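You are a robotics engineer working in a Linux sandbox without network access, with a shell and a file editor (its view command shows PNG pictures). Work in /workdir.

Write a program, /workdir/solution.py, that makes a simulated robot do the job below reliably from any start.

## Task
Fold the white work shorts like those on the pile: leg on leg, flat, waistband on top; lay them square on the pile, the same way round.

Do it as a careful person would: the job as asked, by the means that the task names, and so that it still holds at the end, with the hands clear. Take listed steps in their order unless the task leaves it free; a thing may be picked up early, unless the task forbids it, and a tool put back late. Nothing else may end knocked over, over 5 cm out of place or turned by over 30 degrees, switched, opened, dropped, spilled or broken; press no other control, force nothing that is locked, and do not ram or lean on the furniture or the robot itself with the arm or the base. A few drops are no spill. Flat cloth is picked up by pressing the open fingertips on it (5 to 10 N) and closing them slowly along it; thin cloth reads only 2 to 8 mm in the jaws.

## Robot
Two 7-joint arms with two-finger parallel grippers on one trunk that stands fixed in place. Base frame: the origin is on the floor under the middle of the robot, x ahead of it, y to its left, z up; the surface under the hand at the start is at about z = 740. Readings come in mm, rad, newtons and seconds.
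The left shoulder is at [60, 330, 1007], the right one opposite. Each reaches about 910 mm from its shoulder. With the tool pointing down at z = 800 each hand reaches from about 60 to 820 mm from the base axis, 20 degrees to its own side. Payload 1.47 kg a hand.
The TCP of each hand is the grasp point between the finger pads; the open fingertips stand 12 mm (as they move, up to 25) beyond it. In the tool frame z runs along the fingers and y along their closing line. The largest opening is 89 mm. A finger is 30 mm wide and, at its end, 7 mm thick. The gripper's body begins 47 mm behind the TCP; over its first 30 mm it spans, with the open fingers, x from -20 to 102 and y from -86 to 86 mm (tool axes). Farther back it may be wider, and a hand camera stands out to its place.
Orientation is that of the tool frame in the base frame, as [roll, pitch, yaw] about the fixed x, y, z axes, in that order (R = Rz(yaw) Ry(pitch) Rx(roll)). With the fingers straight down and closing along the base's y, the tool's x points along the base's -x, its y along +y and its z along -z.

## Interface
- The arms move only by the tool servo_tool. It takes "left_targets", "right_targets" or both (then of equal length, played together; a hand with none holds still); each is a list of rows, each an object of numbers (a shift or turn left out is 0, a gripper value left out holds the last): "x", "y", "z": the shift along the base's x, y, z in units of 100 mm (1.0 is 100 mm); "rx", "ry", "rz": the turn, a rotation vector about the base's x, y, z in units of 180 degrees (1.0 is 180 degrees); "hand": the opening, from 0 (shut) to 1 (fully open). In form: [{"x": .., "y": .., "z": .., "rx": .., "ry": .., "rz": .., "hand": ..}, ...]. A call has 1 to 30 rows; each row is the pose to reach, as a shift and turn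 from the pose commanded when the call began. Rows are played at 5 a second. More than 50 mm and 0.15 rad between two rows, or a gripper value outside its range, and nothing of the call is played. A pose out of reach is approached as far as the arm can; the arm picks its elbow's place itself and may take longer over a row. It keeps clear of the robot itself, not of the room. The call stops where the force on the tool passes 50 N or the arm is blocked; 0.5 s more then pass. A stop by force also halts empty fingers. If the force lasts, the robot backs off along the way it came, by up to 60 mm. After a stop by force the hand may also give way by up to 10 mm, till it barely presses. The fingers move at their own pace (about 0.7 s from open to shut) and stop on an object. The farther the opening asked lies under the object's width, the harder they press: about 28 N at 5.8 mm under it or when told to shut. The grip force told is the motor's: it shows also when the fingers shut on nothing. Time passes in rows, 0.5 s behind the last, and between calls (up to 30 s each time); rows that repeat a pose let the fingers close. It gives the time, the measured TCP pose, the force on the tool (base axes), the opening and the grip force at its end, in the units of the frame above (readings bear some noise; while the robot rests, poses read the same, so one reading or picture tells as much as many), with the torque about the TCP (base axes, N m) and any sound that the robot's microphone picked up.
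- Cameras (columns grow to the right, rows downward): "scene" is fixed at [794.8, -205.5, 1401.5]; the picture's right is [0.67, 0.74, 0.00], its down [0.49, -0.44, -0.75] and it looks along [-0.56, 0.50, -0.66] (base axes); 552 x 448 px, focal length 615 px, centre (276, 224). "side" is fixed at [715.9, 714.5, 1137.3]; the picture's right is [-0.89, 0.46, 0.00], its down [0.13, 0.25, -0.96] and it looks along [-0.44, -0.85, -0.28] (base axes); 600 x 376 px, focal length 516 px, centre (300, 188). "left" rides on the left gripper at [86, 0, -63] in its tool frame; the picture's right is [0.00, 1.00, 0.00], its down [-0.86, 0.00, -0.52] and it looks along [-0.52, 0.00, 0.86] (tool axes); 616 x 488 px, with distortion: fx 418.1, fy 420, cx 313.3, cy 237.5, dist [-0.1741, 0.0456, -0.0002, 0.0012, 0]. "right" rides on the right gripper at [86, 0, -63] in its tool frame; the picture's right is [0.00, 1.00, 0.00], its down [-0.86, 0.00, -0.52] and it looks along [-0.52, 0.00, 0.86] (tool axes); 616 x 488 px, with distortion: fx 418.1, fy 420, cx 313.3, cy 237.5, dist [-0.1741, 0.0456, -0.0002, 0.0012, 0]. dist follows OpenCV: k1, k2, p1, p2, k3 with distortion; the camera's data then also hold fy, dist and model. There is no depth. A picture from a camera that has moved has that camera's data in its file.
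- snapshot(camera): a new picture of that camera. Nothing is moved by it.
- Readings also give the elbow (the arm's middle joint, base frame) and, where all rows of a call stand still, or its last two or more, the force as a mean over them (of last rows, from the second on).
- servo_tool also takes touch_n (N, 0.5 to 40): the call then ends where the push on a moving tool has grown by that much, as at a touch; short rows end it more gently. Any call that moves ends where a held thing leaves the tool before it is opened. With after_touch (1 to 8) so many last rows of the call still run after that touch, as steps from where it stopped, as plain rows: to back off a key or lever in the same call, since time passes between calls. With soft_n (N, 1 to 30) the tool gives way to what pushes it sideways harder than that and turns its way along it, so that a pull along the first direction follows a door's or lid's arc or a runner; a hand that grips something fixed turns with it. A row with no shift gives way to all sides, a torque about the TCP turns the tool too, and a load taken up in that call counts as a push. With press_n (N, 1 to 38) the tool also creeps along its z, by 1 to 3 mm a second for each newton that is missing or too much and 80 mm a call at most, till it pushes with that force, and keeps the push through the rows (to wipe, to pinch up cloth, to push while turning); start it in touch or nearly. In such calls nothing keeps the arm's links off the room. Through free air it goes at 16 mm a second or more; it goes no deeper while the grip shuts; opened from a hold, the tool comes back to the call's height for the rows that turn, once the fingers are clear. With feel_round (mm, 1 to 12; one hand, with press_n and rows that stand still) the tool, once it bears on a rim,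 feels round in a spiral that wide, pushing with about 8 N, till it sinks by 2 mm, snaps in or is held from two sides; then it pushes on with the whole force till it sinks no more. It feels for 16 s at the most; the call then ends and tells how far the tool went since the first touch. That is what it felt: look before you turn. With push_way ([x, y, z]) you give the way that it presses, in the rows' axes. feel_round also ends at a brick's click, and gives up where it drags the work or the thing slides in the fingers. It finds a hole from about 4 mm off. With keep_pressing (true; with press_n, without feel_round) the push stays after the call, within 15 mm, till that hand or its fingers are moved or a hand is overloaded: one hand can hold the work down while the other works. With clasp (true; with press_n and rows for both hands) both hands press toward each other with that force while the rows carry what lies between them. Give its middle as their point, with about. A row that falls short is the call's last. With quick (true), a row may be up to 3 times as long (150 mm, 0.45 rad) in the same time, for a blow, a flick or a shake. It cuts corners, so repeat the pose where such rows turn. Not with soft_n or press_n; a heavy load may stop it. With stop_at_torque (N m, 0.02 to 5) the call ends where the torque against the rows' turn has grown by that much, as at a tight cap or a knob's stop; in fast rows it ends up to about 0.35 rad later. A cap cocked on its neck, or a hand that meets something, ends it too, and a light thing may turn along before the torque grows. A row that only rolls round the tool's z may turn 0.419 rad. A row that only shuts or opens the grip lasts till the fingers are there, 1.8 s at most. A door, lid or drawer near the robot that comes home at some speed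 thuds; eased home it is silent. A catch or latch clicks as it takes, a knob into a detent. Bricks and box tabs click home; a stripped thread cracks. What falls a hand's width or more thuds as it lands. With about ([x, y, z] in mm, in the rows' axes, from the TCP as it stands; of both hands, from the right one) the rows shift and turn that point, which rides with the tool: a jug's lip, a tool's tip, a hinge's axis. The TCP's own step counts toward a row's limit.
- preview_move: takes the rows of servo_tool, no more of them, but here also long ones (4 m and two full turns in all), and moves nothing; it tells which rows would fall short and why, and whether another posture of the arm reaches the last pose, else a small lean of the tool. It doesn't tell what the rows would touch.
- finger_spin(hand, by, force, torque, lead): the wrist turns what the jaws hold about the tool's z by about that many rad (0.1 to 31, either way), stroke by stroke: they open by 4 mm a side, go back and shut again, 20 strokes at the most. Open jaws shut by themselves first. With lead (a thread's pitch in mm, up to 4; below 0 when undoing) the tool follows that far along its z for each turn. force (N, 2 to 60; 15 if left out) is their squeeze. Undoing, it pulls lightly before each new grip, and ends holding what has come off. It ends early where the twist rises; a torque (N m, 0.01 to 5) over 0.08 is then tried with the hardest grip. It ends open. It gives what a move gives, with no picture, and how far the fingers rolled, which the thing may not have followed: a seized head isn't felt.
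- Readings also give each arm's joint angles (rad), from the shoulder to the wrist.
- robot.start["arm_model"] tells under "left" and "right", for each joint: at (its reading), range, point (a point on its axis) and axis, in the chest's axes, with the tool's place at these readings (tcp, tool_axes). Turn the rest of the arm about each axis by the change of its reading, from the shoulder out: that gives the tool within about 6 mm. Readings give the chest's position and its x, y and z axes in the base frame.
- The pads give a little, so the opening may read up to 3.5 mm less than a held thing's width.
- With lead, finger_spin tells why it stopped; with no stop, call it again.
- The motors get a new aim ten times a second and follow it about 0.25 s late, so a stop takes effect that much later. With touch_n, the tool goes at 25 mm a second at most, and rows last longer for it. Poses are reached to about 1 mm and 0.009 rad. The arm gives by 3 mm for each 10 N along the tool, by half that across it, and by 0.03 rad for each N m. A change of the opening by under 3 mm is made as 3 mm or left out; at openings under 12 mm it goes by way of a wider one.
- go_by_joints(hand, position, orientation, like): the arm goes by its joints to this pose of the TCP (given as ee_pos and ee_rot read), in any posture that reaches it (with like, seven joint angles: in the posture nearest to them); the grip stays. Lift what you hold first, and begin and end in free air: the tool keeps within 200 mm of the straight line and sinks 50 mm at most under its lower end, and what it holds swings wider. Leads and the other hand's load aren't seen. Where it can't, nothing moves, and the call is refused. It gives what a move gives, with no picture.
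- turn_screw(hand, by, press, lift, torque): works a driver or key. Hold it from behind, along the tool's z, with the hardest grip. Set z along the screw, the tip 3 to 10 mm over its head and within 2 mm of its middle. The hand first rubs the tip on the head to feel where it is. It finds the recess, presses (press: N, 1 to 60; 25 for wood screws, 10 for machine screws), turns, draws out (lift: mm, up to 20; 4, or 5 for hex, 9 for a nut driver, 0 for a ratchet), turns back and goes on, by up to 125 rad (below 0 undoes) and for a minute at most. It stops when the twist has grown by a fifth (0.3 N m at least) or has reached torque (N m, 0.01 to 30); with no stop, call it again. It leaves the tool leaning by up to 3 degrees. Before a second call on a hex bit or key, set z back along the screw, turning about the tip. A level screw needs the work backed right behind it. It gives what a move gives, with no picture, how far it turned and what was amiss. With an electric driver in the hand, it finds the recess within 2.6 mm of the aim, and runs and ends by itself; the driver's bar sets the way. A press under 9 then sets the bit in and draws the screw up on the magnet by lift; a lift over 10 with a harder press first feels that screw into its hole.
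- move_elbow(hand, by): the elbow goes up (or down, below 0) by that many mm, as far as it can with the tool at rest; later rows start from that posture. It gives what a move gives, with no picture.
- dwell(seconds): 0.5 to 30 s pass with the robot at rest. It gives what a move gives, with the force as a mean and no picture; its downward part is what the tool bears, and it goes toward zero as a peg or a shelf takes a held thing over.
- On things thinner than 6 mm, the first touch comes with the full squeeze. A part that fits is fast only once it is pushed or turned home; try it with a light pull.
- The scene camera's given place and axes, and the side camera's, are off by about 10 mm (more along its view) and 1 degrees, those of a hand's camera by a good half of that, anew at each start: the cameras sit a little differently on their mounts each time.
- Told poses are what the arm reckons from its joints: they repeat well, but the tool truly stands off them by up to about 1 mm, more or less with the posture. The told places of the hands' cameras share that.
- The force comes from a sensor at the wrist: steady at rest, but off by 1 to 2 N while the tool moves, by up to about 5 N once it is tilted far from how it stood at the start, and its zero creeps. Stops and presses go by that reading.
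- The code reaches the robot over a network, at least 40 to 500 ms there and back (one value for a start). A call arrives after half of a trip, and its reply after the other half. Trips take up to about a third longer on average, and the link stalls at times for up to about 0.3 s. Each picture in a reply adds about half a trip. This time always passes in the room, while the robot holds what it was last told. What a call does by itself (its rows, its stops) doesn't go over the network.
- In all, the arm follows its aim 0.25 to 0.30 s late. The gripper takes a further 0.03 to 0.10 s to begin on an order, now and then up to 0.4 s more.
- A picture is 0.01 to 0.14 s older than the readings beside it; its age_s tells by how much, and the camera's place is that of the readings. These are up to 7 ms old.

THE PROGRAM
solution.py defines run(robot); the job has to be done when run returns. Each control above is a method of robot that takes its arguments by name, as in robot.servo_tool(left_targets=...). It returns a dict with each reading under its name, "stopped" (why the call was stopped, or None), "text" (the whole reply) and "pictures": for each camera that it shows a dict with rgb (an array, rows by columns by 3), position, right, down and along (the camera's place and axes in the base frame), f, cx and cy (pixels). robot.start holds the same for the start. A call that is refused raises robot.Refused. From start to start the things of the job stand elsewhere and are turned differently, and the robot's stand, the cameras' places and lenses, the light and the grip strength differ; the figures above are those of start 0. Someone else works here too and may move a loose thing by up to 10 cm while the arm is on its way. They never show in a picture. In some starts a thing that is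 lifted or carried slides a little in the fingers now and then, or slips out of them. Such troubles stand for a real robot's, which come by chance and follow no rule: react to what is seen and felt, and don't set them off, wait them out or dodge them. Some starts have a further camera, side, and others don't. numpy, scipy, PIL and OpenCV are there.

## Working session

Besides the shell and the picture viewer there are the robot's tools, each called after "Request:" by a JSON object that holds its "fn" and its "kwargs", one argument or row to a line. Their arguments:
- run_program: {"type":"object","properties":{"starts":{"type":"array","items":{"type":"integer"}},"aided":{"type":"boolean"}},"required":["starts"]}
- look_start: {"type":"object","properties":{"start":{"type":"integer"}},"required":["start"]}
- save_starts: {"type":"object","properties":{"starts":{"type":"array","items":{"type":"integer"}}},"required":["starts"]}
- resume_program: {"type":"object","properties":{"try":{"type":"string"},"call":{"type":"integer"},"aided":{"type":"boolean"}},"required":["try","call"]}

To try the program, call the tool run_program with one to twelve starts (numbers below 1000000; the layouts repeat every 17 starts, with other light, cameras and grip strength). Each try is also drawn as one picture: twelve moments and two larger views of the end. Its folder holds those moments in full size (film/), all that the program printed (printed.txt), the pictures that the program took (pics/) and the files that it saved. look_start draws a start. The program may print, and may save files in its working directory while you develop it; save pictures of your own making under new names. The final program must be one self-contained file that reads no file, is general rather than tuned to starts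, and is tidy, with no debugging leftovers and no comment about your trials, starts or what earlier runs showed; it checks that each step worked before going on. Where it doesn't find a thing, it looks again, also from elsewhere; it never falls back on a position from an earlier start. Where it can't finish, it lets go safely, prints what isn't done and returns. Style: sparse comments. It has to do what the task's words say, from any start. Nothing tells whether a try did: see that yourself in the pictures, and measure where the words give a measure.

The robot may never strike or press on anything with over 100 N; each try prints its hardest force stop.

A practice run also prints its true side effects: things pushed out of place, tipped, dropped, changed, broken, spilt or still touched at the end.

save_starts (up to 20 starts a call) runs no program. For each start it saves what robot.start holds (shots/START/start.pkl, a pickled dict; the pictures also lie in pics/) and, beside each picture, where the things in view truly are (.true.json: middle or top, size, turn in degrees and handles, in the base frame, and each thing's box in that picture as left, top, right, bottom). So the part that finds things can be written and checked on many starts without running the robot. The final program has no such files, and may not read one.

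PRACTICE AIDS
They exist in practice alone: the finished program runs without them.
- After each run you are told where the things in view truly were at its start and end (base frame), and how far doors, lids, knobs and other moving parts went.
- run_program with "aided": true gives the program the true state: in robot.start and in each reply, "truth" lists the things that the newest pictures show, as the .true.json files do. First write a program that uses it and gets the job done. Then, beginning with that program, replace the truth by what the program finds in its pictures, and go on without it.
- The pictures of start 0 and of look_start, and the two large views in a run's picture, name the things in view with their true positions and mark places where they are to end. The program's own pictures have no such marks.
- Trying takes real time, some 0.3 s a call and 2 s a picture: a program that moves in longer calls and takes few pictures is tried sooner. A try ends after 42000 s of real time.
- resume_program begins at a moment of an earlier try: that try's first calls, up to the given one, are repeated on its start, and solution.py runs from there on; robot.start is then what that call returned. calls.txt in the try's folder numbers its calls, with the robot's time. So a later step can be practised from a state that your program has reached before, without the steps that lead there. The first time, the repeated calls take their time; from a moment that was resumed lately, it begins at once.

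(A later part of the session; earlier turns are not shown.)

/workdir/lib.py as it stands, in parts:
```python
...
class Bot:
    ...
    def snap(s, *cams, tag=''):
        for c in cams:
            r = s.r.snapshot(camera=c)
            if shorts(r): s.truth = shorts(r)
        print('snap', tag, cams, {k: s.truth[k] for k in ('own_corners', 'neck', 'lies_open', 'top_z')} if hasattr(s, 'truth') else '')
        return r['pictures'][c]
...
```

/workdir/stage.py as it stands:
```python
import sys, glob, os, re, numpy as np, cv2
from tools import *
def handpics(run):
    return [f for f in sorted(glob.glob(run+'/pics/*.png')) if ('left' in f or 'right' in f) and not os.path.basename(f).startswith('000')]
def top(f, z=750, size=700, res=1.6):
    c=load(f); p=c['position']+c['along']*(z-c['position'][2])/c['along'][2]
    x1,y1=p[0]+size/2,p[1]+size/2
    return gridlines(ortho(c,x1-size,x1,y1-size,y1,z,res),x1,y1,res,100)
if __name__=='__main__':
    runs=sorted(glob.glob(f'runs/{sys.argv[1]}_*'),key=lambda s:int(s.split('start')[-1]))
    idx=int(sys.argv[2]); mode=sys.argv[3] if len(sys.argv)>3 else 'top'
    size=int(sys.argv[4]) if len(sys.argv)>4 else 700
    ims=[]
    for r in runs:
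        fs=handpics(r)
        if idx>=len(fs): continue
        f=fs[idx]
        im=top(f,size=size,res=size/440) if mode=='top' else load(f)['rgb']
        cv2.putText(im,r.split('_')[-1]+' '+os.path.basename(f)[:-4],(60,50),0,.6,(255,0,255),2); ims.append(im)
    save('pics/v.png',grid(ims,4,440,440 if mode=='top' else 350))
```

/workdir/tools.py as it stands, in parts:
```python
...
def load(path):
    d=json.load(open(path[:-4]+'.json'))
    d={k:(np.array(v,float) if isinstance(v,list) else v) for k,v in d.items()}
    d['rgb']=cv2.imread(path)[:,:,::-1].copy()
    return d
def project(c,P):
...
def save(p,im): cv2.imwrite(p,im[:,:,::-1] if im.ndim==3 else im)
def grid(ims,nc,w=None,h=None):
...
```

View /workdir/pics/a.png

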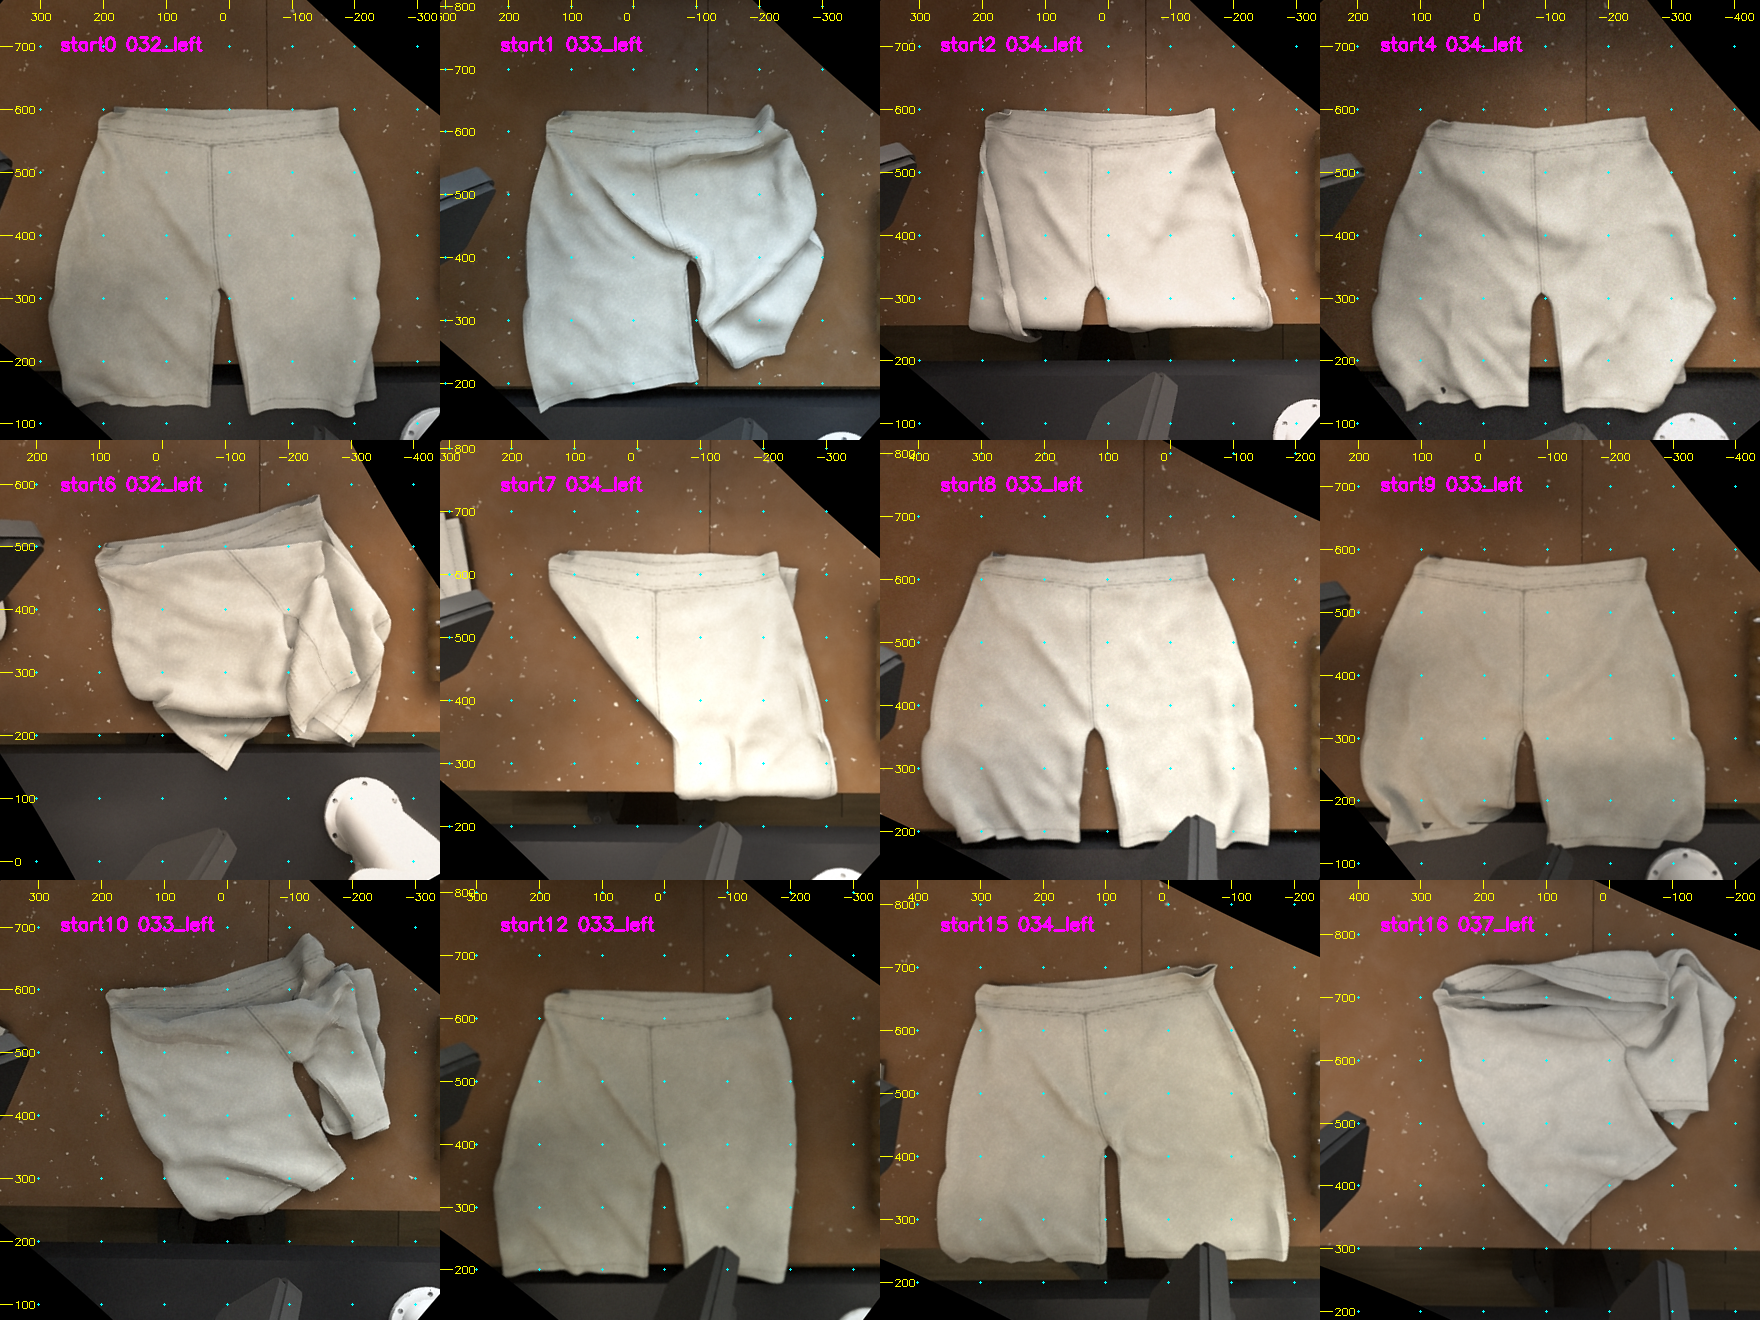

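View /workdir/pics/b.png

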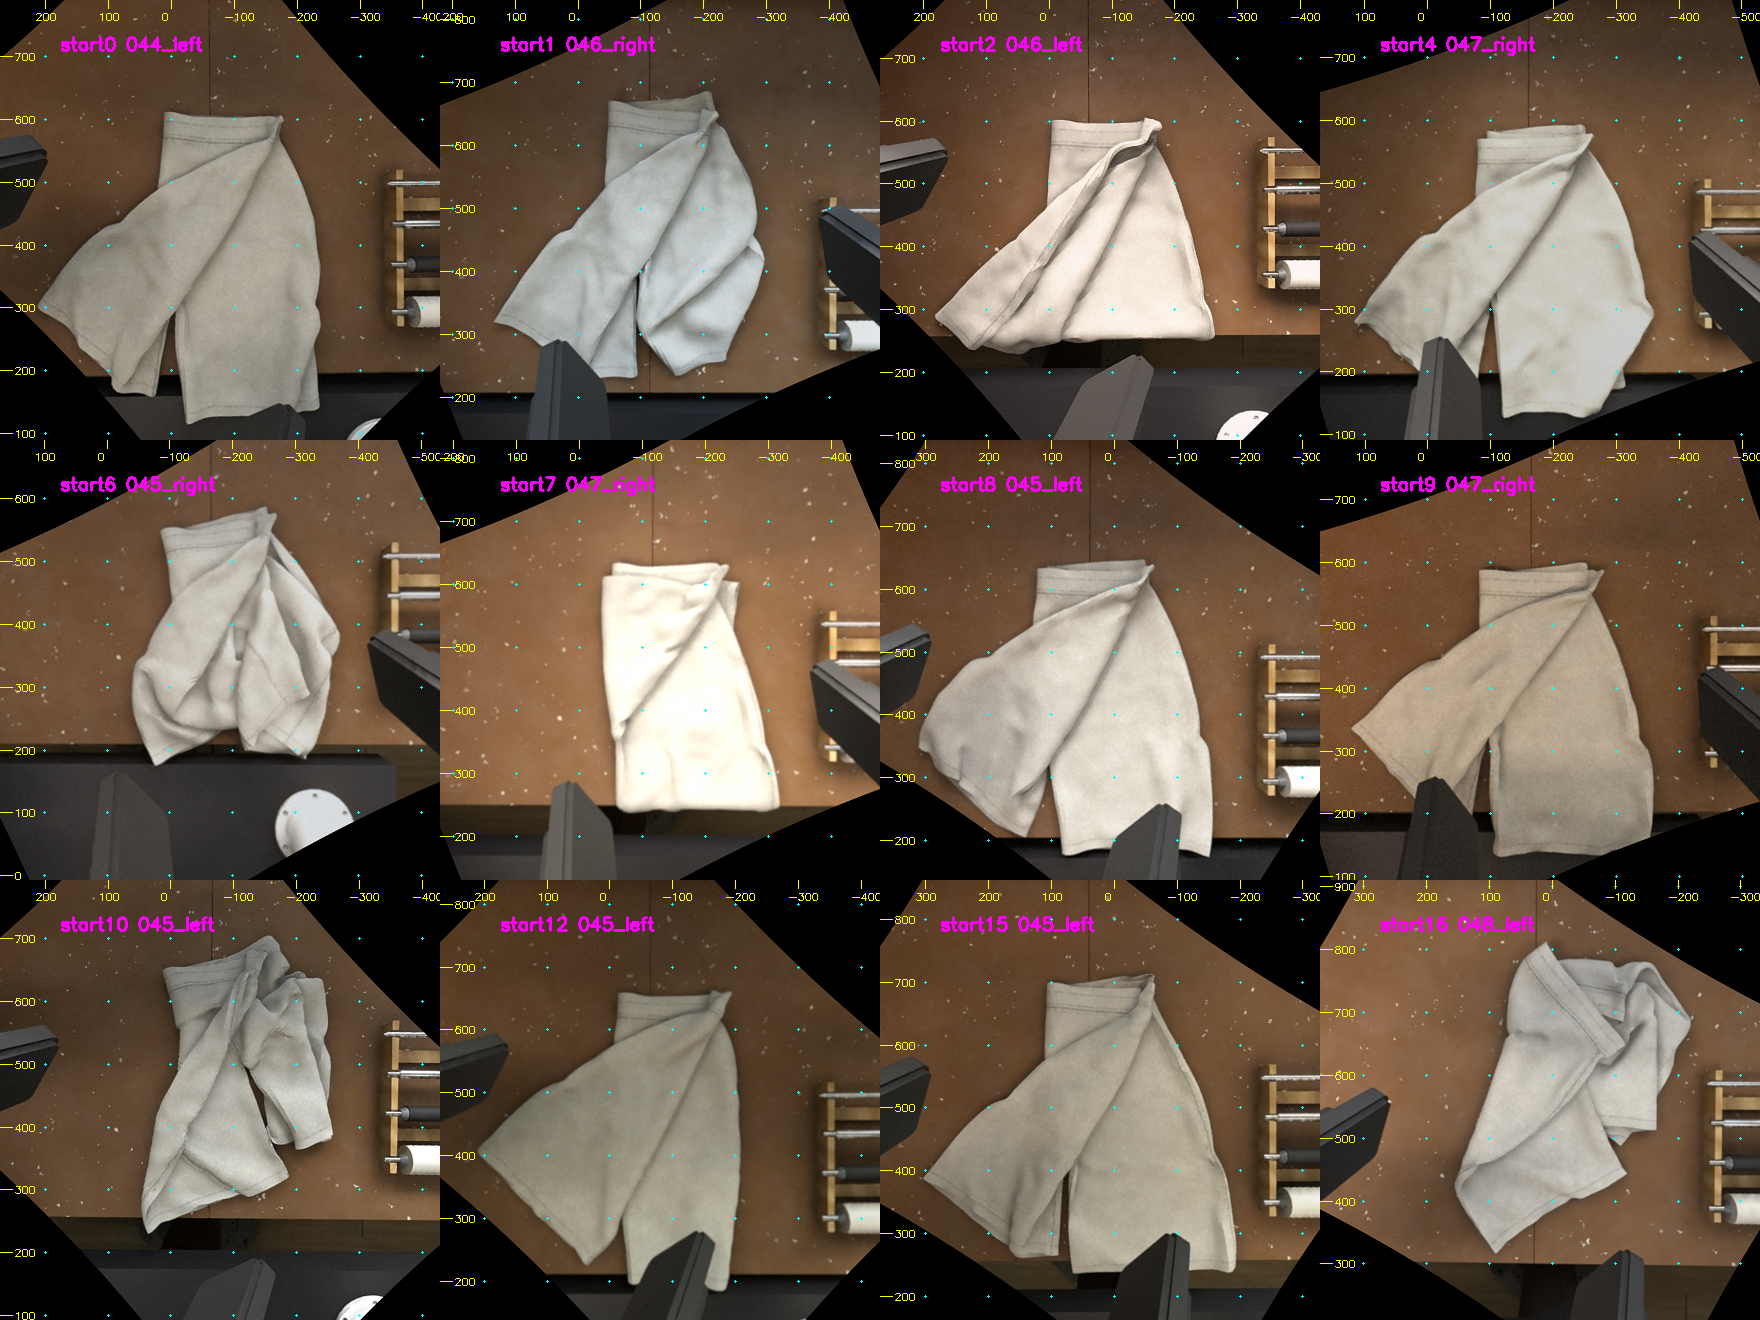

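```bash
cd /workdir && python3 stage.py 006 5 raw && cp pics/v.png pics/a.png && python3 stage.py 006 -1 top 560 && cp pics/v.png pics/b.png; for k in 1 2 6 7 10 16; do echo == $k; grep -A4 -E "^(pinch|up|stretch|layflat|lift) " runs/006_start$k/log.txt | grep -vE "^(--|over|down|touch|lay |grip| t )" | head -24 | cut -c1-150; done
```

```text
== 1
pinch t 20.1 real 245 
   l [596.5, 147.0, 767.5, -1.16, 0.01, 0.0] F[-2.4, 0.2, 7.2] w2.8 g27.5 q[0.2, 0.6, 0.2, 1.8, -0.2, 0.7, -0.7] 
   r [400.1, -364.4, 1151.2, 0.0, 0.54, 0.01] F[0.0, 0.0, -0.1] w88.8 g0.0 q[-0.1, -0.9, -0.1, 2.4, 0.0, 1.1, -0.1]
lift t 24.6 real 391 
   l [440.6, -238.4, 1416.4, -1.6, 0.64, -0.97] F[0.7, -0.4, -1.4] w2.8 g27.6 q[0.5, 0.3, 0.6, 1.1, -0.3, 0.7, -0.5] 
   r [400.4, -364.4, 1151.2, 0.0, 0.54, 0.0] F[0.1, 0.1, -0.2] w88.8 g0.1 q[-0.1, -0.9, -0.1, 2.4, 0.0, 1.1, -0.1]
   l [439.0, 400.4, 880.1, -1.6, -0.0, -0.49] F[-0.1, -0.9, -0.1] w2.8 g27.7 q[-0.1, -0.0, -0.3, 2.3, 0.5, 1.1, -2.3] 
pinch t 40.4 real 795 
   l [438.9, 399.7, 879.5, -1.6, -0.0, -0.5] F[0.6, -2.8, -1.2] w2.8 g27.6 q[-0.1, -0.0, -0.3, 2.3, 0.5, 1.1, -2.3] 
   r [524.4, 98.7, 772.4, 0.09, 0.0, 0.01] F[0.3, 3.3, 6.7] w10.8 g27.3 q[0.5, 0.8, 0.4, 1.5, -0.3, 0.9, 0.8]
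up t 44.1 real 895 
   l [309.7, 106.4, 1260.3, -1.57, 0.3, -0.0] F[0.2, -0.9, -0.6] w2.8 g27.6 q[-0.1, -0.6, 0.5, 1.7, 0.2, 1.7, -1.1] 
   r [308.9, -187.3, 1254.1, -0.0, 0.3, -0.01] F[0.2, 1.0, -1.6] w10.0 g26.3 q[0.3, -0.7, 0.2, 1.8, -0.0, 1.7, 0.4]
stretch t 45.8 real 935 
   l [309.9, 115.3, 1259.6, -1.57, 0.31, -0.0] F[-0.2, -4.1, -0.5] w2.8 g28.0 q[-0.0, -0.6, 0.5, 1.7, 0.2, 1.7, -1.1] 
   r [309.0, -195.1, 1254.6, -0.0, 0.3, -0.0] F[0.4, 3.8, -1.4] w5.6 g14.5 q[0.3, -0.7, 0.2, 1.8, -0.0, 1.7, 0.4]
   ! stopped in row 4 (left hand): the force on the tool changed by as much as was asked; the commanded pose now lies on the row's line, as far along 
layflat t 50.5 real 1063 
   l [615.9, 113.6, 785.9, -1.57, -0.0, 0.01] F[-0.4, -1.3, -0.2] w2.8 g27.7 q[-0.0, 0.7, 0.5, 1.7, -0.4, 0.9, -0.9] 
   r [616.2, -191.9, 786.2, 0.0, -0.0, -0.01] F[-0.2, 1.5, -0.1] w5.2 g27.7 q[0.2, 0.6, 0.1, 1.8, -0.1, 0.8, 0.3]
   l [616.0, 114.4, 785.5, -1.57, -0.0, 0.01] F[-0.1, 0.3, 0.4] w39.6 g0.0 q[-0.0, 0.7, 0.5, 1.7, -0.4, 0.9, -0.9] 
pinch t 67.4 real 1432 
   l [401.0, 363.2, 1149.6, -0.0, 0.54, -0.0] F[0.3, -0.4, 0.5] w88.8 g0.0 q[-0.4, -0.9, 0.1, 2.4, 0.3, 1.1, -0.3] 
   r [622.0, 120.0, 769.0, 0.04, 0.06, 0.0] F[-1.0, -0.5, 7.0] w6.8 g24.3 q[0.5, 1.2, 0.4, 0.8, -0.4, 1.1, 0.8]
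== 2
pinch t 19.9 real 225 
   l [621.2, 239.0, 768.0, -1.13, -0.0, 0.0] F[-2.3, 0.2, 7.3] w2.9 g28.0 q[0.0, 0.6, 0.1, 1.8, -0.1, 0.7, -0.9] 
   r [399.9, -362.5, 1148.5, 0.01, 0.54, 0.0] F[0.3, -0.4, 0.1] w88.8 g0.1 q[-0.1, -0.9, -0.0, 2.4, 0.0, 1.1, -0.1]
lift t 25.1 real 381 
   l [489.1, -189.6, 1415.5, -1.99, 0.74, -0.89] F[-1.6, -0.5, -1.8] w2.9 g27.4 q[0.4, 0.2, 0.6, 1.1, -0.2, 0.7, -1.0] 
   r [400.2, -362.4, 1148.4, 0.01, 0.54, 0.0] F[0.2, -0.3, 0.3] w88.8 g0.1 q[-0.1, -0.9, -0.0, 2.4, 0.0, 1.1, -0.1]
   l [489.8, 449.7, 880.0, -2.01, 0.0, -0.5] F[-0.3, -0.4, -0.5] w2.9 g27.5 q[-0.3, 0.2, -0.2, 2.1, 0.5, 1.2, -2.8] 
pinch t 42.7 real 851 
   l [490.5, 449.5, 879.6, -2.01, 0.0, -0.5] F[-0.2, -1.4, -0.5] w2.9 g28.2 q[-0.3, 0.2, -0.2, 2.1, 0.5, 1.2, -2.8] 
   r [594.2, 154.1, 770.7, 0.22, 0.06, 0.02] F[-0.7, 3.0, 6.3] w6.0 g9.0 q[0.6, 1.2, 0.3, 0.9, -0.3, 1.1, 0.7]
up t 47.1 real 966 
   l [360.1, 156.4, 1259.5, -1.57, 0.29, 0.0] F[-0.2, -1.1, -0.4] w2.9 g28.1 q[-0.2, -0.6, 0.5, 1.7, 0.2, 1.7, -1.3] 
   r [360.4, -135.7, 1252.8, 0.0, 0.3, -0.01] F[0.5, 0.5, -2.0] w4.3 g28.6 q[0.3, -0.5, 0.2, 1.7, -0.1, 1.6, 0.5]
stretch t 48.7 real 1005 
   l [359.9, 168.0, 1259.2, -1.57, 0.3, -0.01] F[-0.5, -3.6, -0.4] w2.9 g28.1 q[-0.2, -0.6, 0.4, 1.7, 0.2, 1.7, -1.3] 
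   r [359.9, -147.3, 1254.3, 0.0, 0.3, 0.0] F[0.3, 2.9, -1.5] w4.3 g27.8 q[0.3, -0.5, 0.2, 1.7, -0.0, 1.6, 0.5]
   ! stopped in row 5 (right hand): the force on the tool changed by as much as was asked; the commanded pose now lies on the row's line, as far along
layflat t 52.7 real 1110 
   l [579.3, 166.5, 786.0, -1.57, 0.0, 0.01] F[-0.7, -1.1, 0.3] w2.9 g27.7 q[-0.2, 0.6, 0.6, 1.9, -0.4, 0.8, -1.0] 
   r [579.2, -143.6, 787.4, -0.0, 0.0, -0.0] F[-0.8, 1.0, -0.1] w4.3 g28.3 q[0.2, 0.5, 0.1, 1.9, -0.1, 0.7, 0.4]
   l [578.8, 166.2, 786.2, -1.57, 0.0, 0.01] F[0.1, 0.0, -0.2] w39.6 g0.0 q[-0.2, 0.6, 0.6, 1.9, -0.4, 0.8, -1.0] 
pinch t 67.2 real 1297 
   l [582.9, 166.6, 768.3, -0.01, 0.0, -0.0] F[-1.3, -0.9, 8.4] w8.4 g24.5 q[-0.3, 0.7, 0.7, 1.9, -0.6, 0.8, 0.7] 
   r [349.7, -463.3, 1150.6, -0.0, 0.55, -0.0] F[0.4, -0.3, -0.1] w88.8 g0.1 q[-0.1, -1.0, -0.3, 2.4, -0.1, 1.2, -0.3]
== 6
pinch t 21.3 real 278 
   l [521.2, 91.2, 768.4, -1.32, 0.0, -0.0] F[-2.3, 0.9, 7.8] w2.8 g27.8 q[0.3, 0.5, 0.2, 2.0, -0.2, 0.6, -0.7] 
   r [401.1, -364.6, 1149.9, -0.0, 0.55, 0.0] F[0.5, -0.1, -0.3] w88.8 g0.0 q[-0.1, -0.9, -0.0, 2.4, 0.0, 1.1, -0.1]
lift t 26.0 real 425 
   l [439.6, -289.1, 1416.2, -1.6, 0.7, -1.16] F[-0.6, -0.1, -2.6] w2.8 g28.3 q[0.7, 0.3, 0.4, 1.1, -0.3, 0.4, -0.4] 
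   r [401.3, -364.7, 1149.9, -0.0, 0.55, 0.0] F[0.1, 0.0, -0.3] w88.8 g0.1 q[-0.1, -0.9, -0.0, 2.4, 0.0, 1.1, -0.1]
   l [439.7, 351.5, 880.2, -1.6, 0.01, -0.5] F[0.0, -0.7, -1.0] w2.8 g28.2 q[-0.0, -0.1, -0.3, 2.4, 0.6, 1.0, -2.2] 
pinch t 41.1 real 850 
   l [439.1, 349.4, 879.0, -1.61, 0.0, -0.5] F[-0.6, -3.9, -1.5] w2.8 g27.7 q[-0.0, -0.1, -0.3, 2.4, 0.6, 1.0, -2.2] 
   r [387.6, 31.6, 771.7, -0.19, 0.01, 0.01] F[-0.1, 4.4, 7.3] w2.8 g27.6 q[0.3, 0.4, 0.5, 2.2, -0.4, 0.6, 1.3]
up t 45.7 real 976 
   l [310.5, 57.6, 1261.0, -1.57, 0.3, 0.0] F[-0.2, -0.7, -1.1] w2.8 g28.3 q[0.0, -0.5, 0.6, 1.6, 0.1, 1.7, -0.9] 
   r [308.7, -237.1, 1254.6, -0.0, 0.29, -0.01] F[0.1, 0.8, -2.0] w2.8 g28.1 q[0.2, -0.7, 0.1, 1.9, 0.0, 1.7, 0.3]
stretch t 47.6 real 1021 
   l [309.5, 70.2, 1260.6, -1.57, 0.3, -0.0] F[0.1, -3.9, -0.7] w2.8 g28.1 q[0.0, -0.5, 0.6, 1.6, 0.1, 1.7, -1.0] 
   r [308.7, -249.4, 1255.9, 0.0, 0.3, -0.0] F[0.4, 3.6, -2.1] w2.8 g28.3 q[0.2, -0.7, 0.1, 1.9, -0.0, 1.7, 0.3]
   ! stopped in row 5 (left hand): the force on the tool changed by as much as was asked; the commanded pose now lies on the row's line, as far along 
layflat t 51.6 real 1129 
   l [477.4, 68.0, 785.5, -1.57, 0.01, 0.01] F[-0.6, -1.6, 0.0] w2.8 g27.7 q[-0.1, 0.5, 0.7, 2.1, -0.5, 0.7, -0.7] 
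   r [477.1, -246.3, 785.8, 0.01, 0.0, -0.0] F[-0.1, 1.7, -0.1] w2.8 g27.8 q[0.1, 0.2, 0.1, 2.4, -0.1, 0.5, 0.2]
   l [478.1, 68.9, 785.5, -1.57, 0.01, 0.01] F[0.2, -0.5, -0.1] w39.6 g0.0 q[-0.1, 0.5, 0.7, 2.1, -0.5, 0.7, -0.7] 
pinch t 67.1 real 1504 
   l [399.3, 362.5, 1150.4, -0.0, 0.54, -0.0] F[0.0, -0.1, -0.1] w88.8 g0.0 q[-0.5, -0.9, 0.2, 2.4, 0.4, 1.1, -0.4] 
   r [489.0, 81.5, 767.1, 0.19, 0.01, 0.0] F[0.3, -1.6, 6.9] w3.9 g28.0 q[0.3, 0.7, 0.5, 1.7, -0.5, 0.8, 0.9]
== 7
pinch t 21.4 real 257 
   l [610.6, 89.6, 768.3, -1.66, 0.0, -0.0] F[-2.3, 0.9, 6.8] w2.8 g28.2 q[0.2, 0.7, 0.2, 1.7, -0.2, 0.8, -1.1] 
   r [400.1, -361.7, 1149.3, 0.0, 0.54, 0.01] F[-0.3, -0.4, 0.0] w88.8 g0.1 q[-0.1, -0.9, -0.0, 2.4, 0.0, 1.1, -0.1]
lift t 26.4 real 407 
   l [489.1, -238.2, 1415.8, -2.01, 0.77, -1.02] F[-1.0, 1.3, -3.0] w2.8 g28.4 q[0.6, 0.3, 0.5, 1.1, -0.3, 0.5, -0.9] 
   r [400.4, -361.7, 1149.2, 0.0, 0.54, 0.01] F[-0.4, -0.4, -0.1] w88.8 g0.0 q[-0.1, -0.9, -0.0, 2.4, 0.0, 1.1, -0.1]
   l [490.5, 401.3, 879.8, -2.0, 0.0, -0.51] F[-0.2, -0.1, -0.8] w2.8 g27.6 q[-0.3, 0.1, -0.1, 2.2, 0.5, 1.1, -2.7] 
pinch t 42.1 real 827 
   l [490.1, 399.3, 879.0, -2.0, 0.0, -0.51] F[1.0, -2.9, -1.6] w2.8 g28.2 q[-0.3, 0.1, -0.1, 2.2, 0.6, 1.1, -2.7] 
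   r [611.3, 104.5, 770.1, 0.23, 0.0, 0.01] F[-1.5, 3.2, 7.0] w4.8 g27.6 q[0.5, 1.1, 0.3, 1.0, -0.3, 1.1, 0.6]
up t 45.8 real 931 
   l [360.5, 108.7, 1259.8, -1.57, 0.3, -0.0] F[0.4, -0.5, -0.7] w2.8 g27.7 q[-0.2, -0.5, 0.6, 1.6, 0.2, 1.7, -1.2] 
   r [359.9, -187.9, 1253.0, -0.0, 0.29, -0.01] F[-0.5, 0.9, -2.3] w4.8 g28.1 q[0.3, -0.5, 0.2, 1.8, -0.0, 1.6, 0.4]
stretch t 47.4 real 975 
   l [358.8, 117.0, 1259.9, -1.57, 0.3, -0.01] F[-0.5, -3.2, -0.6] w2.8 g27.7 q[-0.2, -0.5, 0.6, 1.7, 0.2, 1.7, -1.2] 
   r [360.0, -197.9, 1255.6, 0.0, 0.3, 0.0] F[0.2, 3.0, -1.7] w4.8 g28.0 q[0.3, -0.6, 0.1, 1.8, -0.0, 1.6, 0.4]
   ! stopped in row 5 (right hand): the force on the tool changed by as much as was asked; the commanded pose now lies on the row's line, as far along
layflat t 51.5 real 1086 
   l [617.1, 115.9, 787.1, -1.56, -0.0, 0.01] F[0.1, -1.2, 0.8] w2.8 g27.9 q[-0.1, 0.7, 0.6, 1.7, -0.5, 0.9, -0.9] 
   r [617.7, -193.9, 786.1, -0.0, -0.0, -0.01] F[-1.1, 0.7, 0.4] w4.8 g27.8 q[0.2, 0.6, 0.1, 1.8, -0.1, 0.8, 0.3]
   l [617.4, 116.5, 785.5, -1.56, -0.0, 0.01] F[0.1, 0.1, 0.4] w39.6 g0.0 q[-0.1, 0.7, 0.6, 1.7, -0.5, 0.9, -0.9] 
pinch t 68.1 real 1331 
   l [398.0, 360.1, 1151.8, 0.0, 0.54, 0.0] F[-0.4, 0.3, 0.0] w88.8 g0.0 q[-0.4, -0.9, 0.2, 2.4, 0.3, 1.1, -0.4] 
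   r [621.6, 117.6, 768.7, 0.0, 0.07, -0.0] F[-1.2, -3.2, 7.4] w7.2 g20.0 q[0.5, 1.2, 0.4, 0.9, -0.4, 1.1, 0.8]
== 10
pinch t 18.9 real 250 
   l [614.5, 228.1, 769.7, -0.86, -0.0, -0.0] F[-2.4, -0.3, 6.7] w2.8 g27.6 q[0.1, 0.6, 0.1, 1.8, -0.1, 0.7, -0.6] 
   r [399.4, -363.6, 1150.9, 0.0, 0.54, -0.0] F[-0.2, 0.0, 0.1] w88.8 g0.1 q[-0.1, -0.9, -0.0, 2.4, 0.1, 1.1, -0.1]
lift t 23.2 real 386 
   l [489.2, -189.2, 1416.0, -2.0, 0.74, -0.89] F[-0.4, -0.1, -3.3] w2.8 g27.7 q[0.4, 0.2, 0.6, 1.1, -0.2, 0.7, -1.0] 
   r [399.6, -363.6, 1150.8, 0.0, 0.54, -0.0] F[-0.2, 0.1, 0.2] w88.8 g0.0 q[-0.1, -0.9, -0.0, 2.4, 0.1, 1.1, -0.1]
   l [489.5, 451.8, 879.0, -2.0, -0.0, -0.5] F[-0.7, -1.2, -0.2] w2.4 g27.8 q[-0.3, 0.2, -0.2, 2.1, 0.5, 1.2, -2.8] 
pinch t 36.1 real 751 
   l [489.5, 451.2, 879.2, -2.0, -0.0, -0.5] F[-0.6, -1.9, -1.7] w2.4 g27.7 q[-0.3, 0.2, -0.2, 2.1, 0.5, 1.2, -2.8] 
   r [473.9, 109.9, 775.0, -0.61, 0.01, 0.0] F[-0.2, 2.2, 8.5] w9.2 g26.3 q[0.5, 0.7, 0.3, 1.6, -0.3, 0.8, 1.6]
up t 40.3 real 866 
   l [360.4, 157.3, 1258.6, -1.57, 0.3, -0.0] F[-0.3, -1.0, -0.7] w2.4 g28.1 q[-0.2, -0.6, 0.5, 1.7, 0.2, 1.7, -1.3] 
   r [359.9, -136.5, 1253.3, -0.01, 0.29, -0.01] F[-0.1, 0.3, -1.6] w6.0 g18.9 q[0.4, -0.5, 0.2, 1.7, -0.1, 1.6, 0.6]
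stretch t 42.3 real 916 
   l [359.0, 179.8, 1259.9, -1.58, 0.3, -0.01] F[-0.7, -3.3, -1.1] w2.4 g27.5 q[-0.2, -0.6, 0.4, 1.7, 0.2, 1.7, -1.4] 
   r [359.0, -158.9, 1257.1, 0.0, 0.29, 0.01] F[0.0, 3.3, -1.6] w6.0 g18.5 q[0.3, -0.5, 0.2, 1.7, -0.1, 1.6, 0.5]
   ! stopped in row 7 (right hand): the force on the tool changed by as much as was asked; the commanded pose now lies on the row's line, as far along
layflat t 46.3 real 1041 
   l [578.7, 177.1, 785.8, -1.57, 0.0, 0.01] F[-0.3, -2.0, -0.1] w2.4 g27.6 q[-0.2, 0.6, 0.6, 1.9, -0.4, 0.8, -1.0] 
   r [579.5, -154.6, 787.7, 0.01, 0.0, -0.01] F[-1.3, 1.5, 2.7] w6.0 g18.6 q[0.3, 0.5, 0.1, 1.9, -0.1, 0.7, 0.4]
   l [577.9, 177.7, 785.0, -1.56, -0.0, 0.01] F[-0.3, -0.3, -0.2] w39.6 g0.1 q[-0.2, 0.6, 0.6, 1.9, -0.4, 0.8, -1.0] 
pinch t 59.3 real 1297 
   l [586.7, 171.2, 769.9, 0.25, -0.0, -0.0] F[-0.6, -1.3, 7.5] w7.6 g22.8 q[-0.3, 0.7, 0.7, 1.9, -0.6, 0.8, 0.9] 
   r [350.1, -463.1, 1149.9, 0.0, 0.54, -0.0] F[-0.1, -0.1, 0.3] w88.8 g0.1 q[-0.0, -1.0, -0.3, 2.4, -0.1, 1.2, -0.3]
== 16
pinch t 19.7 real 254 
   l [715.6, 182.3, 768.7, -1.52, 0.0, -0.0] F[-2.0, 0.4, 6.1] w2.9 g27.4 q[0.1, 0.9, 0.2, 1.2, -0.2, 1.0, -1.2] 
   r [400.8, -365.0, 1151.6, -0.0, 0.55, -0.0] F[-0.4, 0.2, 0.9] w88.9 g0.1 q[-0.1, -0.9, -0.0, 2.4, 0.0, 1.1, -0.1]
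lift t 24.5 real 395 
   l [539.9, -89.0, 1415.2, -2.0, 0.78, -0.68] F[0.4, -0.1, -2.5] w2.9 g27.9 q[0.2, 0.1, 0.5, 1.1, -0.1, 0.9, -1.2] 
   r [401.1, -364.9, 1151.6, -0.0, 0.55, -0.0] F[-0.4, 0.1, 0.9] w88.9 g0.0 q[-0.1, -0.9, -0.0, 2.4, 0.0, 1.1, -0.1]
   l [540.5, 549.8, 880.6, -2.0, 0.0, -0.5] F[0.1, -0.3, -0.4] w2.9 g27.7 q[-0.5, 0.5, -0.1, 1.6, 0.4, 1.3, -2.8] 
pinch t 43.6 real 897 
   l [539.5, 550.0, 880.3, -2.0, 0.0, -0.5] F[0.2, -0.3, -0.3] w2.9 g28.0 q[-0.5, 0.5, -0.1, 1.6, 0.4, 1.3, -2.8] 
   r [513.1, 223.0, 776.5, 2.45, -0.45, 0.4] F[2.5, -0.8, 6.7] w6.8 g13.8 q[0.5, 1.4, 0.7, 0.5, -0.1, 1.4, -1.7]
up t 45.6 real 960 
   l [539.4, 520.8, 900.0, -2.0, 0.0, -0.5] F[0.2, -0.3, -0.2] w2.9 g27.7 q[-0.5, 0.4, -0.1, 1.7, 0.4, 1.3, -2.7] 
   r [510.1, 222.4, 868.4, 2.45, -0.45, 0.4] F[1.5, -0.6, -1.3] w5.9 g12.3 q[0.6, 1.3, 0.7, 0.4, -0.1, 1.5, -1.7]
   ! right hand out of reach, approached as far as the arm can: row 3 (row 3: the arm is stretched; short by 26.0 mm and 0.0 rad)
stretch t 52.2 real 1147 
   l [501.1, 455.3, 1006.0, -1.87, 0.1, -0.35] F[0.0, -0.6, -0.4] w2.9 g28.5 q[-0.4, -0.0, -0.0, 2.0, 0.4, 1.3, -2.4] 
   r [479.8, 132.9, 984.2, 2.66, -0.23, 0.28] F[0.6, 0.0, -1.6] w5.9 g11.7 q[0.2, 0.6, 0.7, 1.3, -0.0, 1.3, -1.8]
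stretch t 58.9 real 1329 
   l [462.4, 388.8, 1113.7, -1.75, 0.18, -0.21] F[-0.1, -3.1, -0.7] w2.9 g27.8 q[-0.4, -0.3, 0.1, 2.0, 0.3, 1.4, -2.1] 
   r [450.6, 44.1, 1101.6, 2.86, -0.0, 0.16] F[0.2, 2.8, -1.4] w6.4 g12.5 q[0.0, 0.2, 0.8, 1.5, -0.0, 1.4, -2.1]
stretch t 63.4 real 1470 
   l [440.1, 348.2, 1176.6, -1.68, 0.23, -0.12] F[0.1, -4.0, -0.8] w2.9 g27.7 q[-0.3, -0.5, 0.1, 1.9, 0.2, 1.5, -1.9] 
   r [431.5, -4.9, 1169.6, 2.98, 0.13, 0.1] F[0.0, 3.7, -1.4] w6.4 g12.5 q[-0.0, -0.1, 0.7, 1.5, 0.0, 1.5, -2.3]
   ! stopped in row 20 (left hand): the force on the tool changed by as much as was asked; the commanded pose now lies on the row's line, as far along
```

View /workdir/pics/a.png

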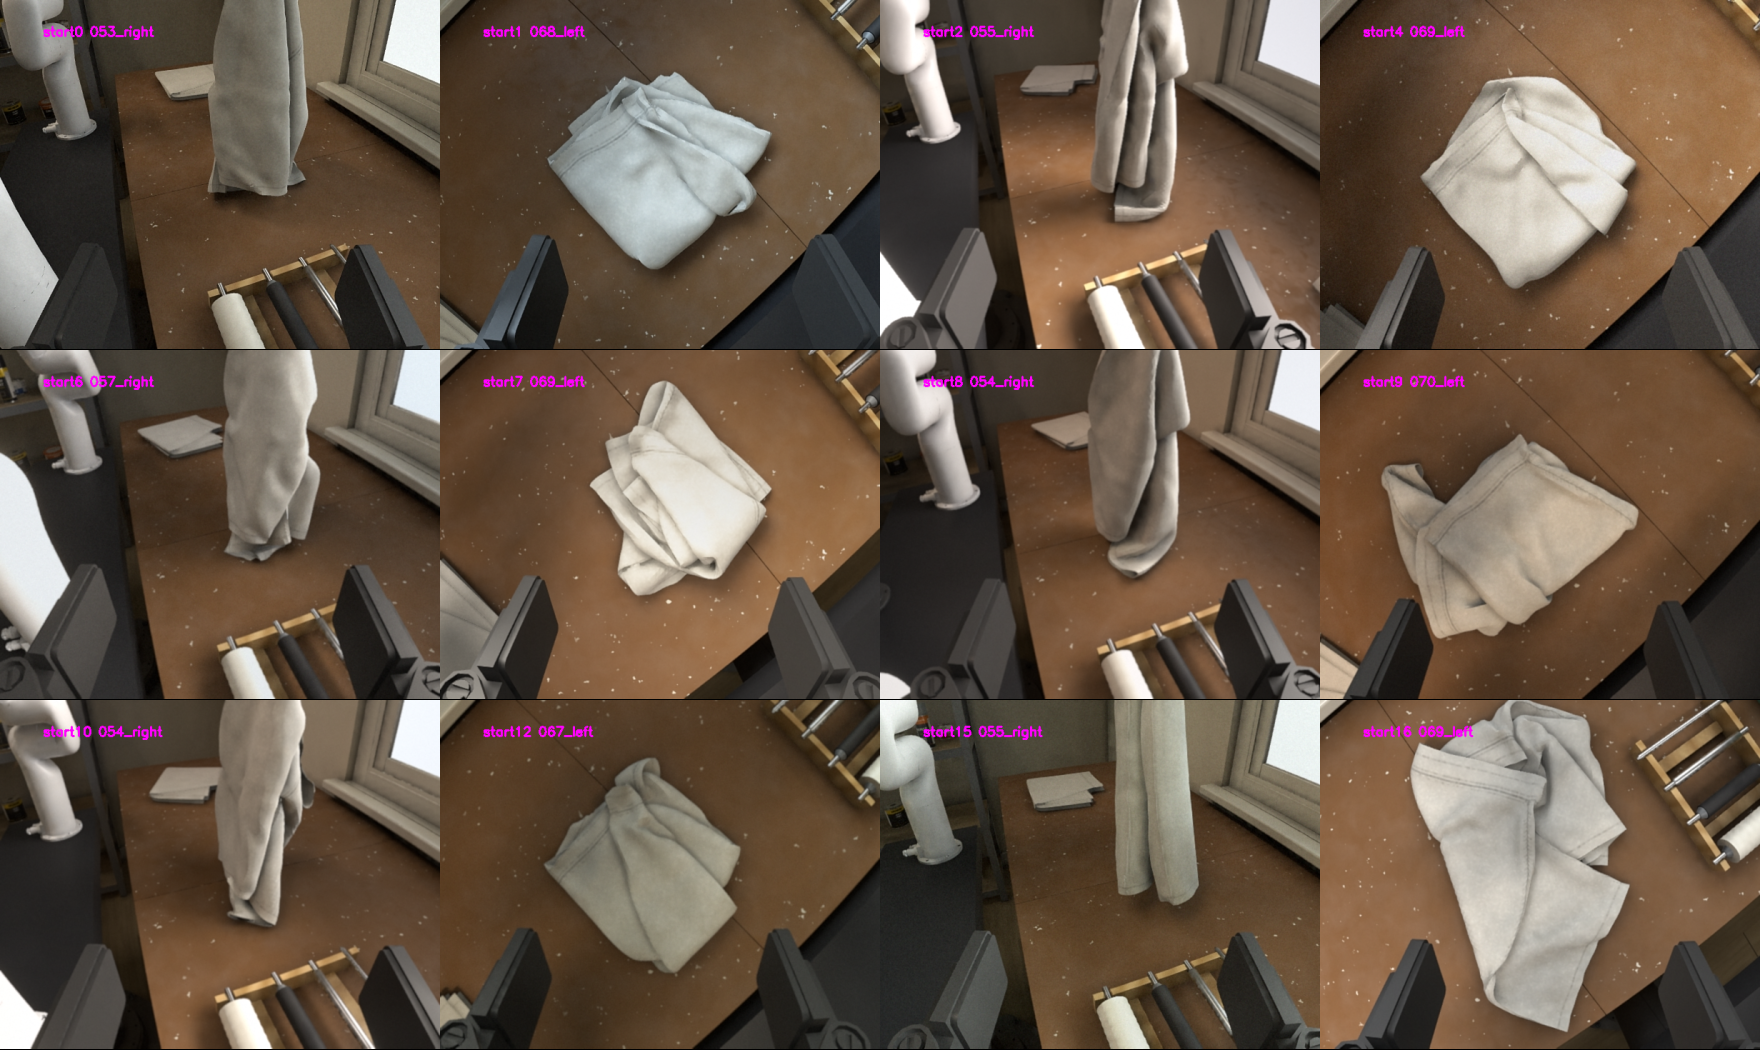

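View /workdir/pics/b.png

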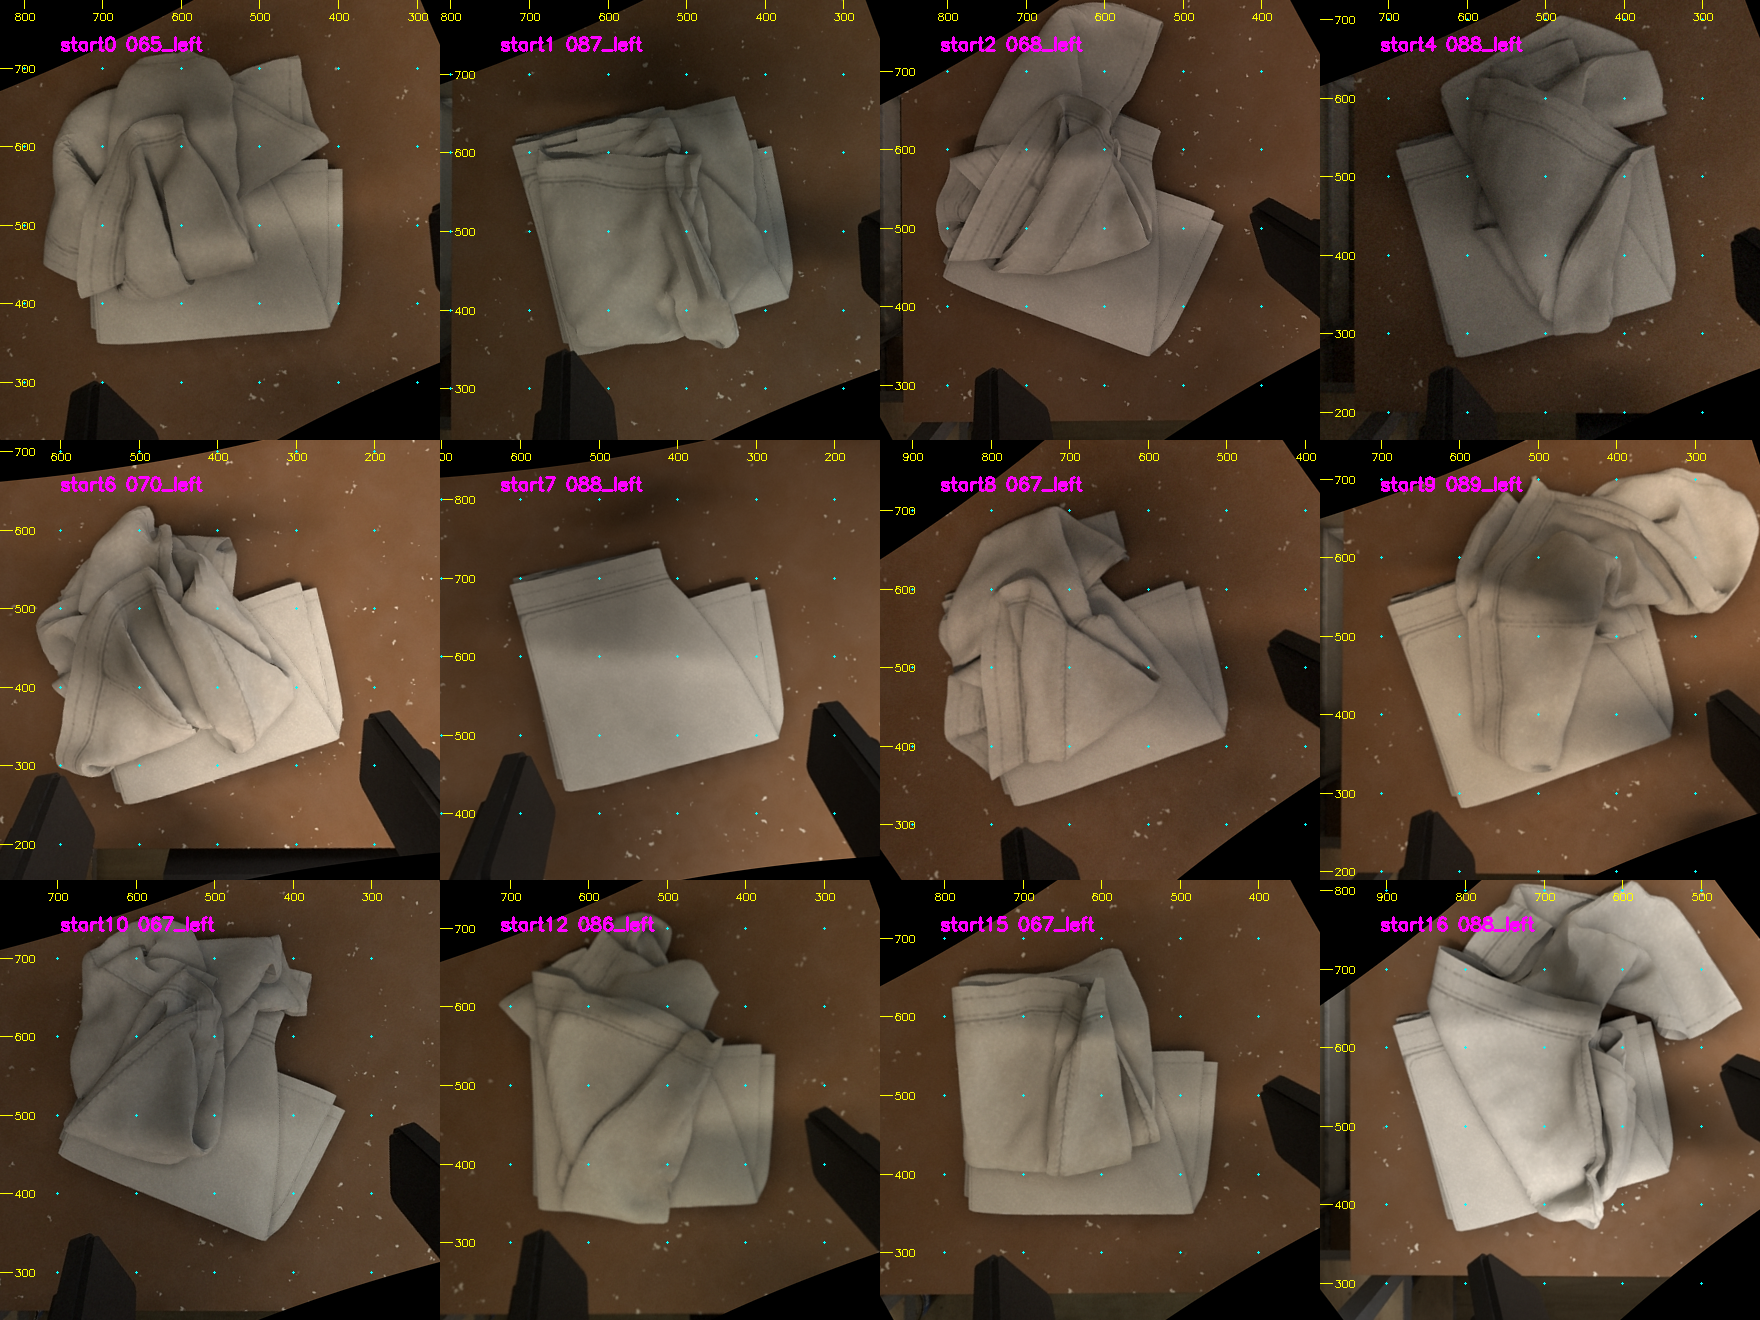

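```bash
cd /workdir && cat > t1.py <<'E'
from stage import *
import ast
runs=sorted(glob.glob('runs/006_*'),key=lambda s:int(s.split('start')[-1]))
ims=[]
for r in runs:
    f=handpics(r)[2]; c=load(f)
    sn=[l for l in open(r+'/log.txt') if l.startswith('snap')][1]
    T=ast.literal_eval(sn[sn.index('{'):]); P=np.array(T['own_corners']+[T['neck']])
    im=c['rgb'].copy()
    for n,p in zip(['h0','h1','w2','w3','N'],project(c,P)):
        cv2.circle(im,tuple(map(int,p)),4,(255,0,0),-1); cv2.putText(im,n,tuple(map(int,p+5)),0,.6,(255,0,0),2)
    cv2.putText(im,r.split('_')[-1],(20,30),0,.8,(255,0,255),2); ims.append(im)
save('pics/a.png',grid(ims,4,480,380))
ims=[]
for k in (1,4,12,9):
    r=f'runs/006_start{k}'
    fs=sorted(glob.glob(r+'/pics/*.png'))
    ims+=[load(handpics(r)[6])['rgb']]+[load(f)['rgb'] for f in fs if 'side' in f][1:4]
save('pics/b.png',grid(ims,4,480,380))
E
python3 t1.py
```

```text
(no output)
```

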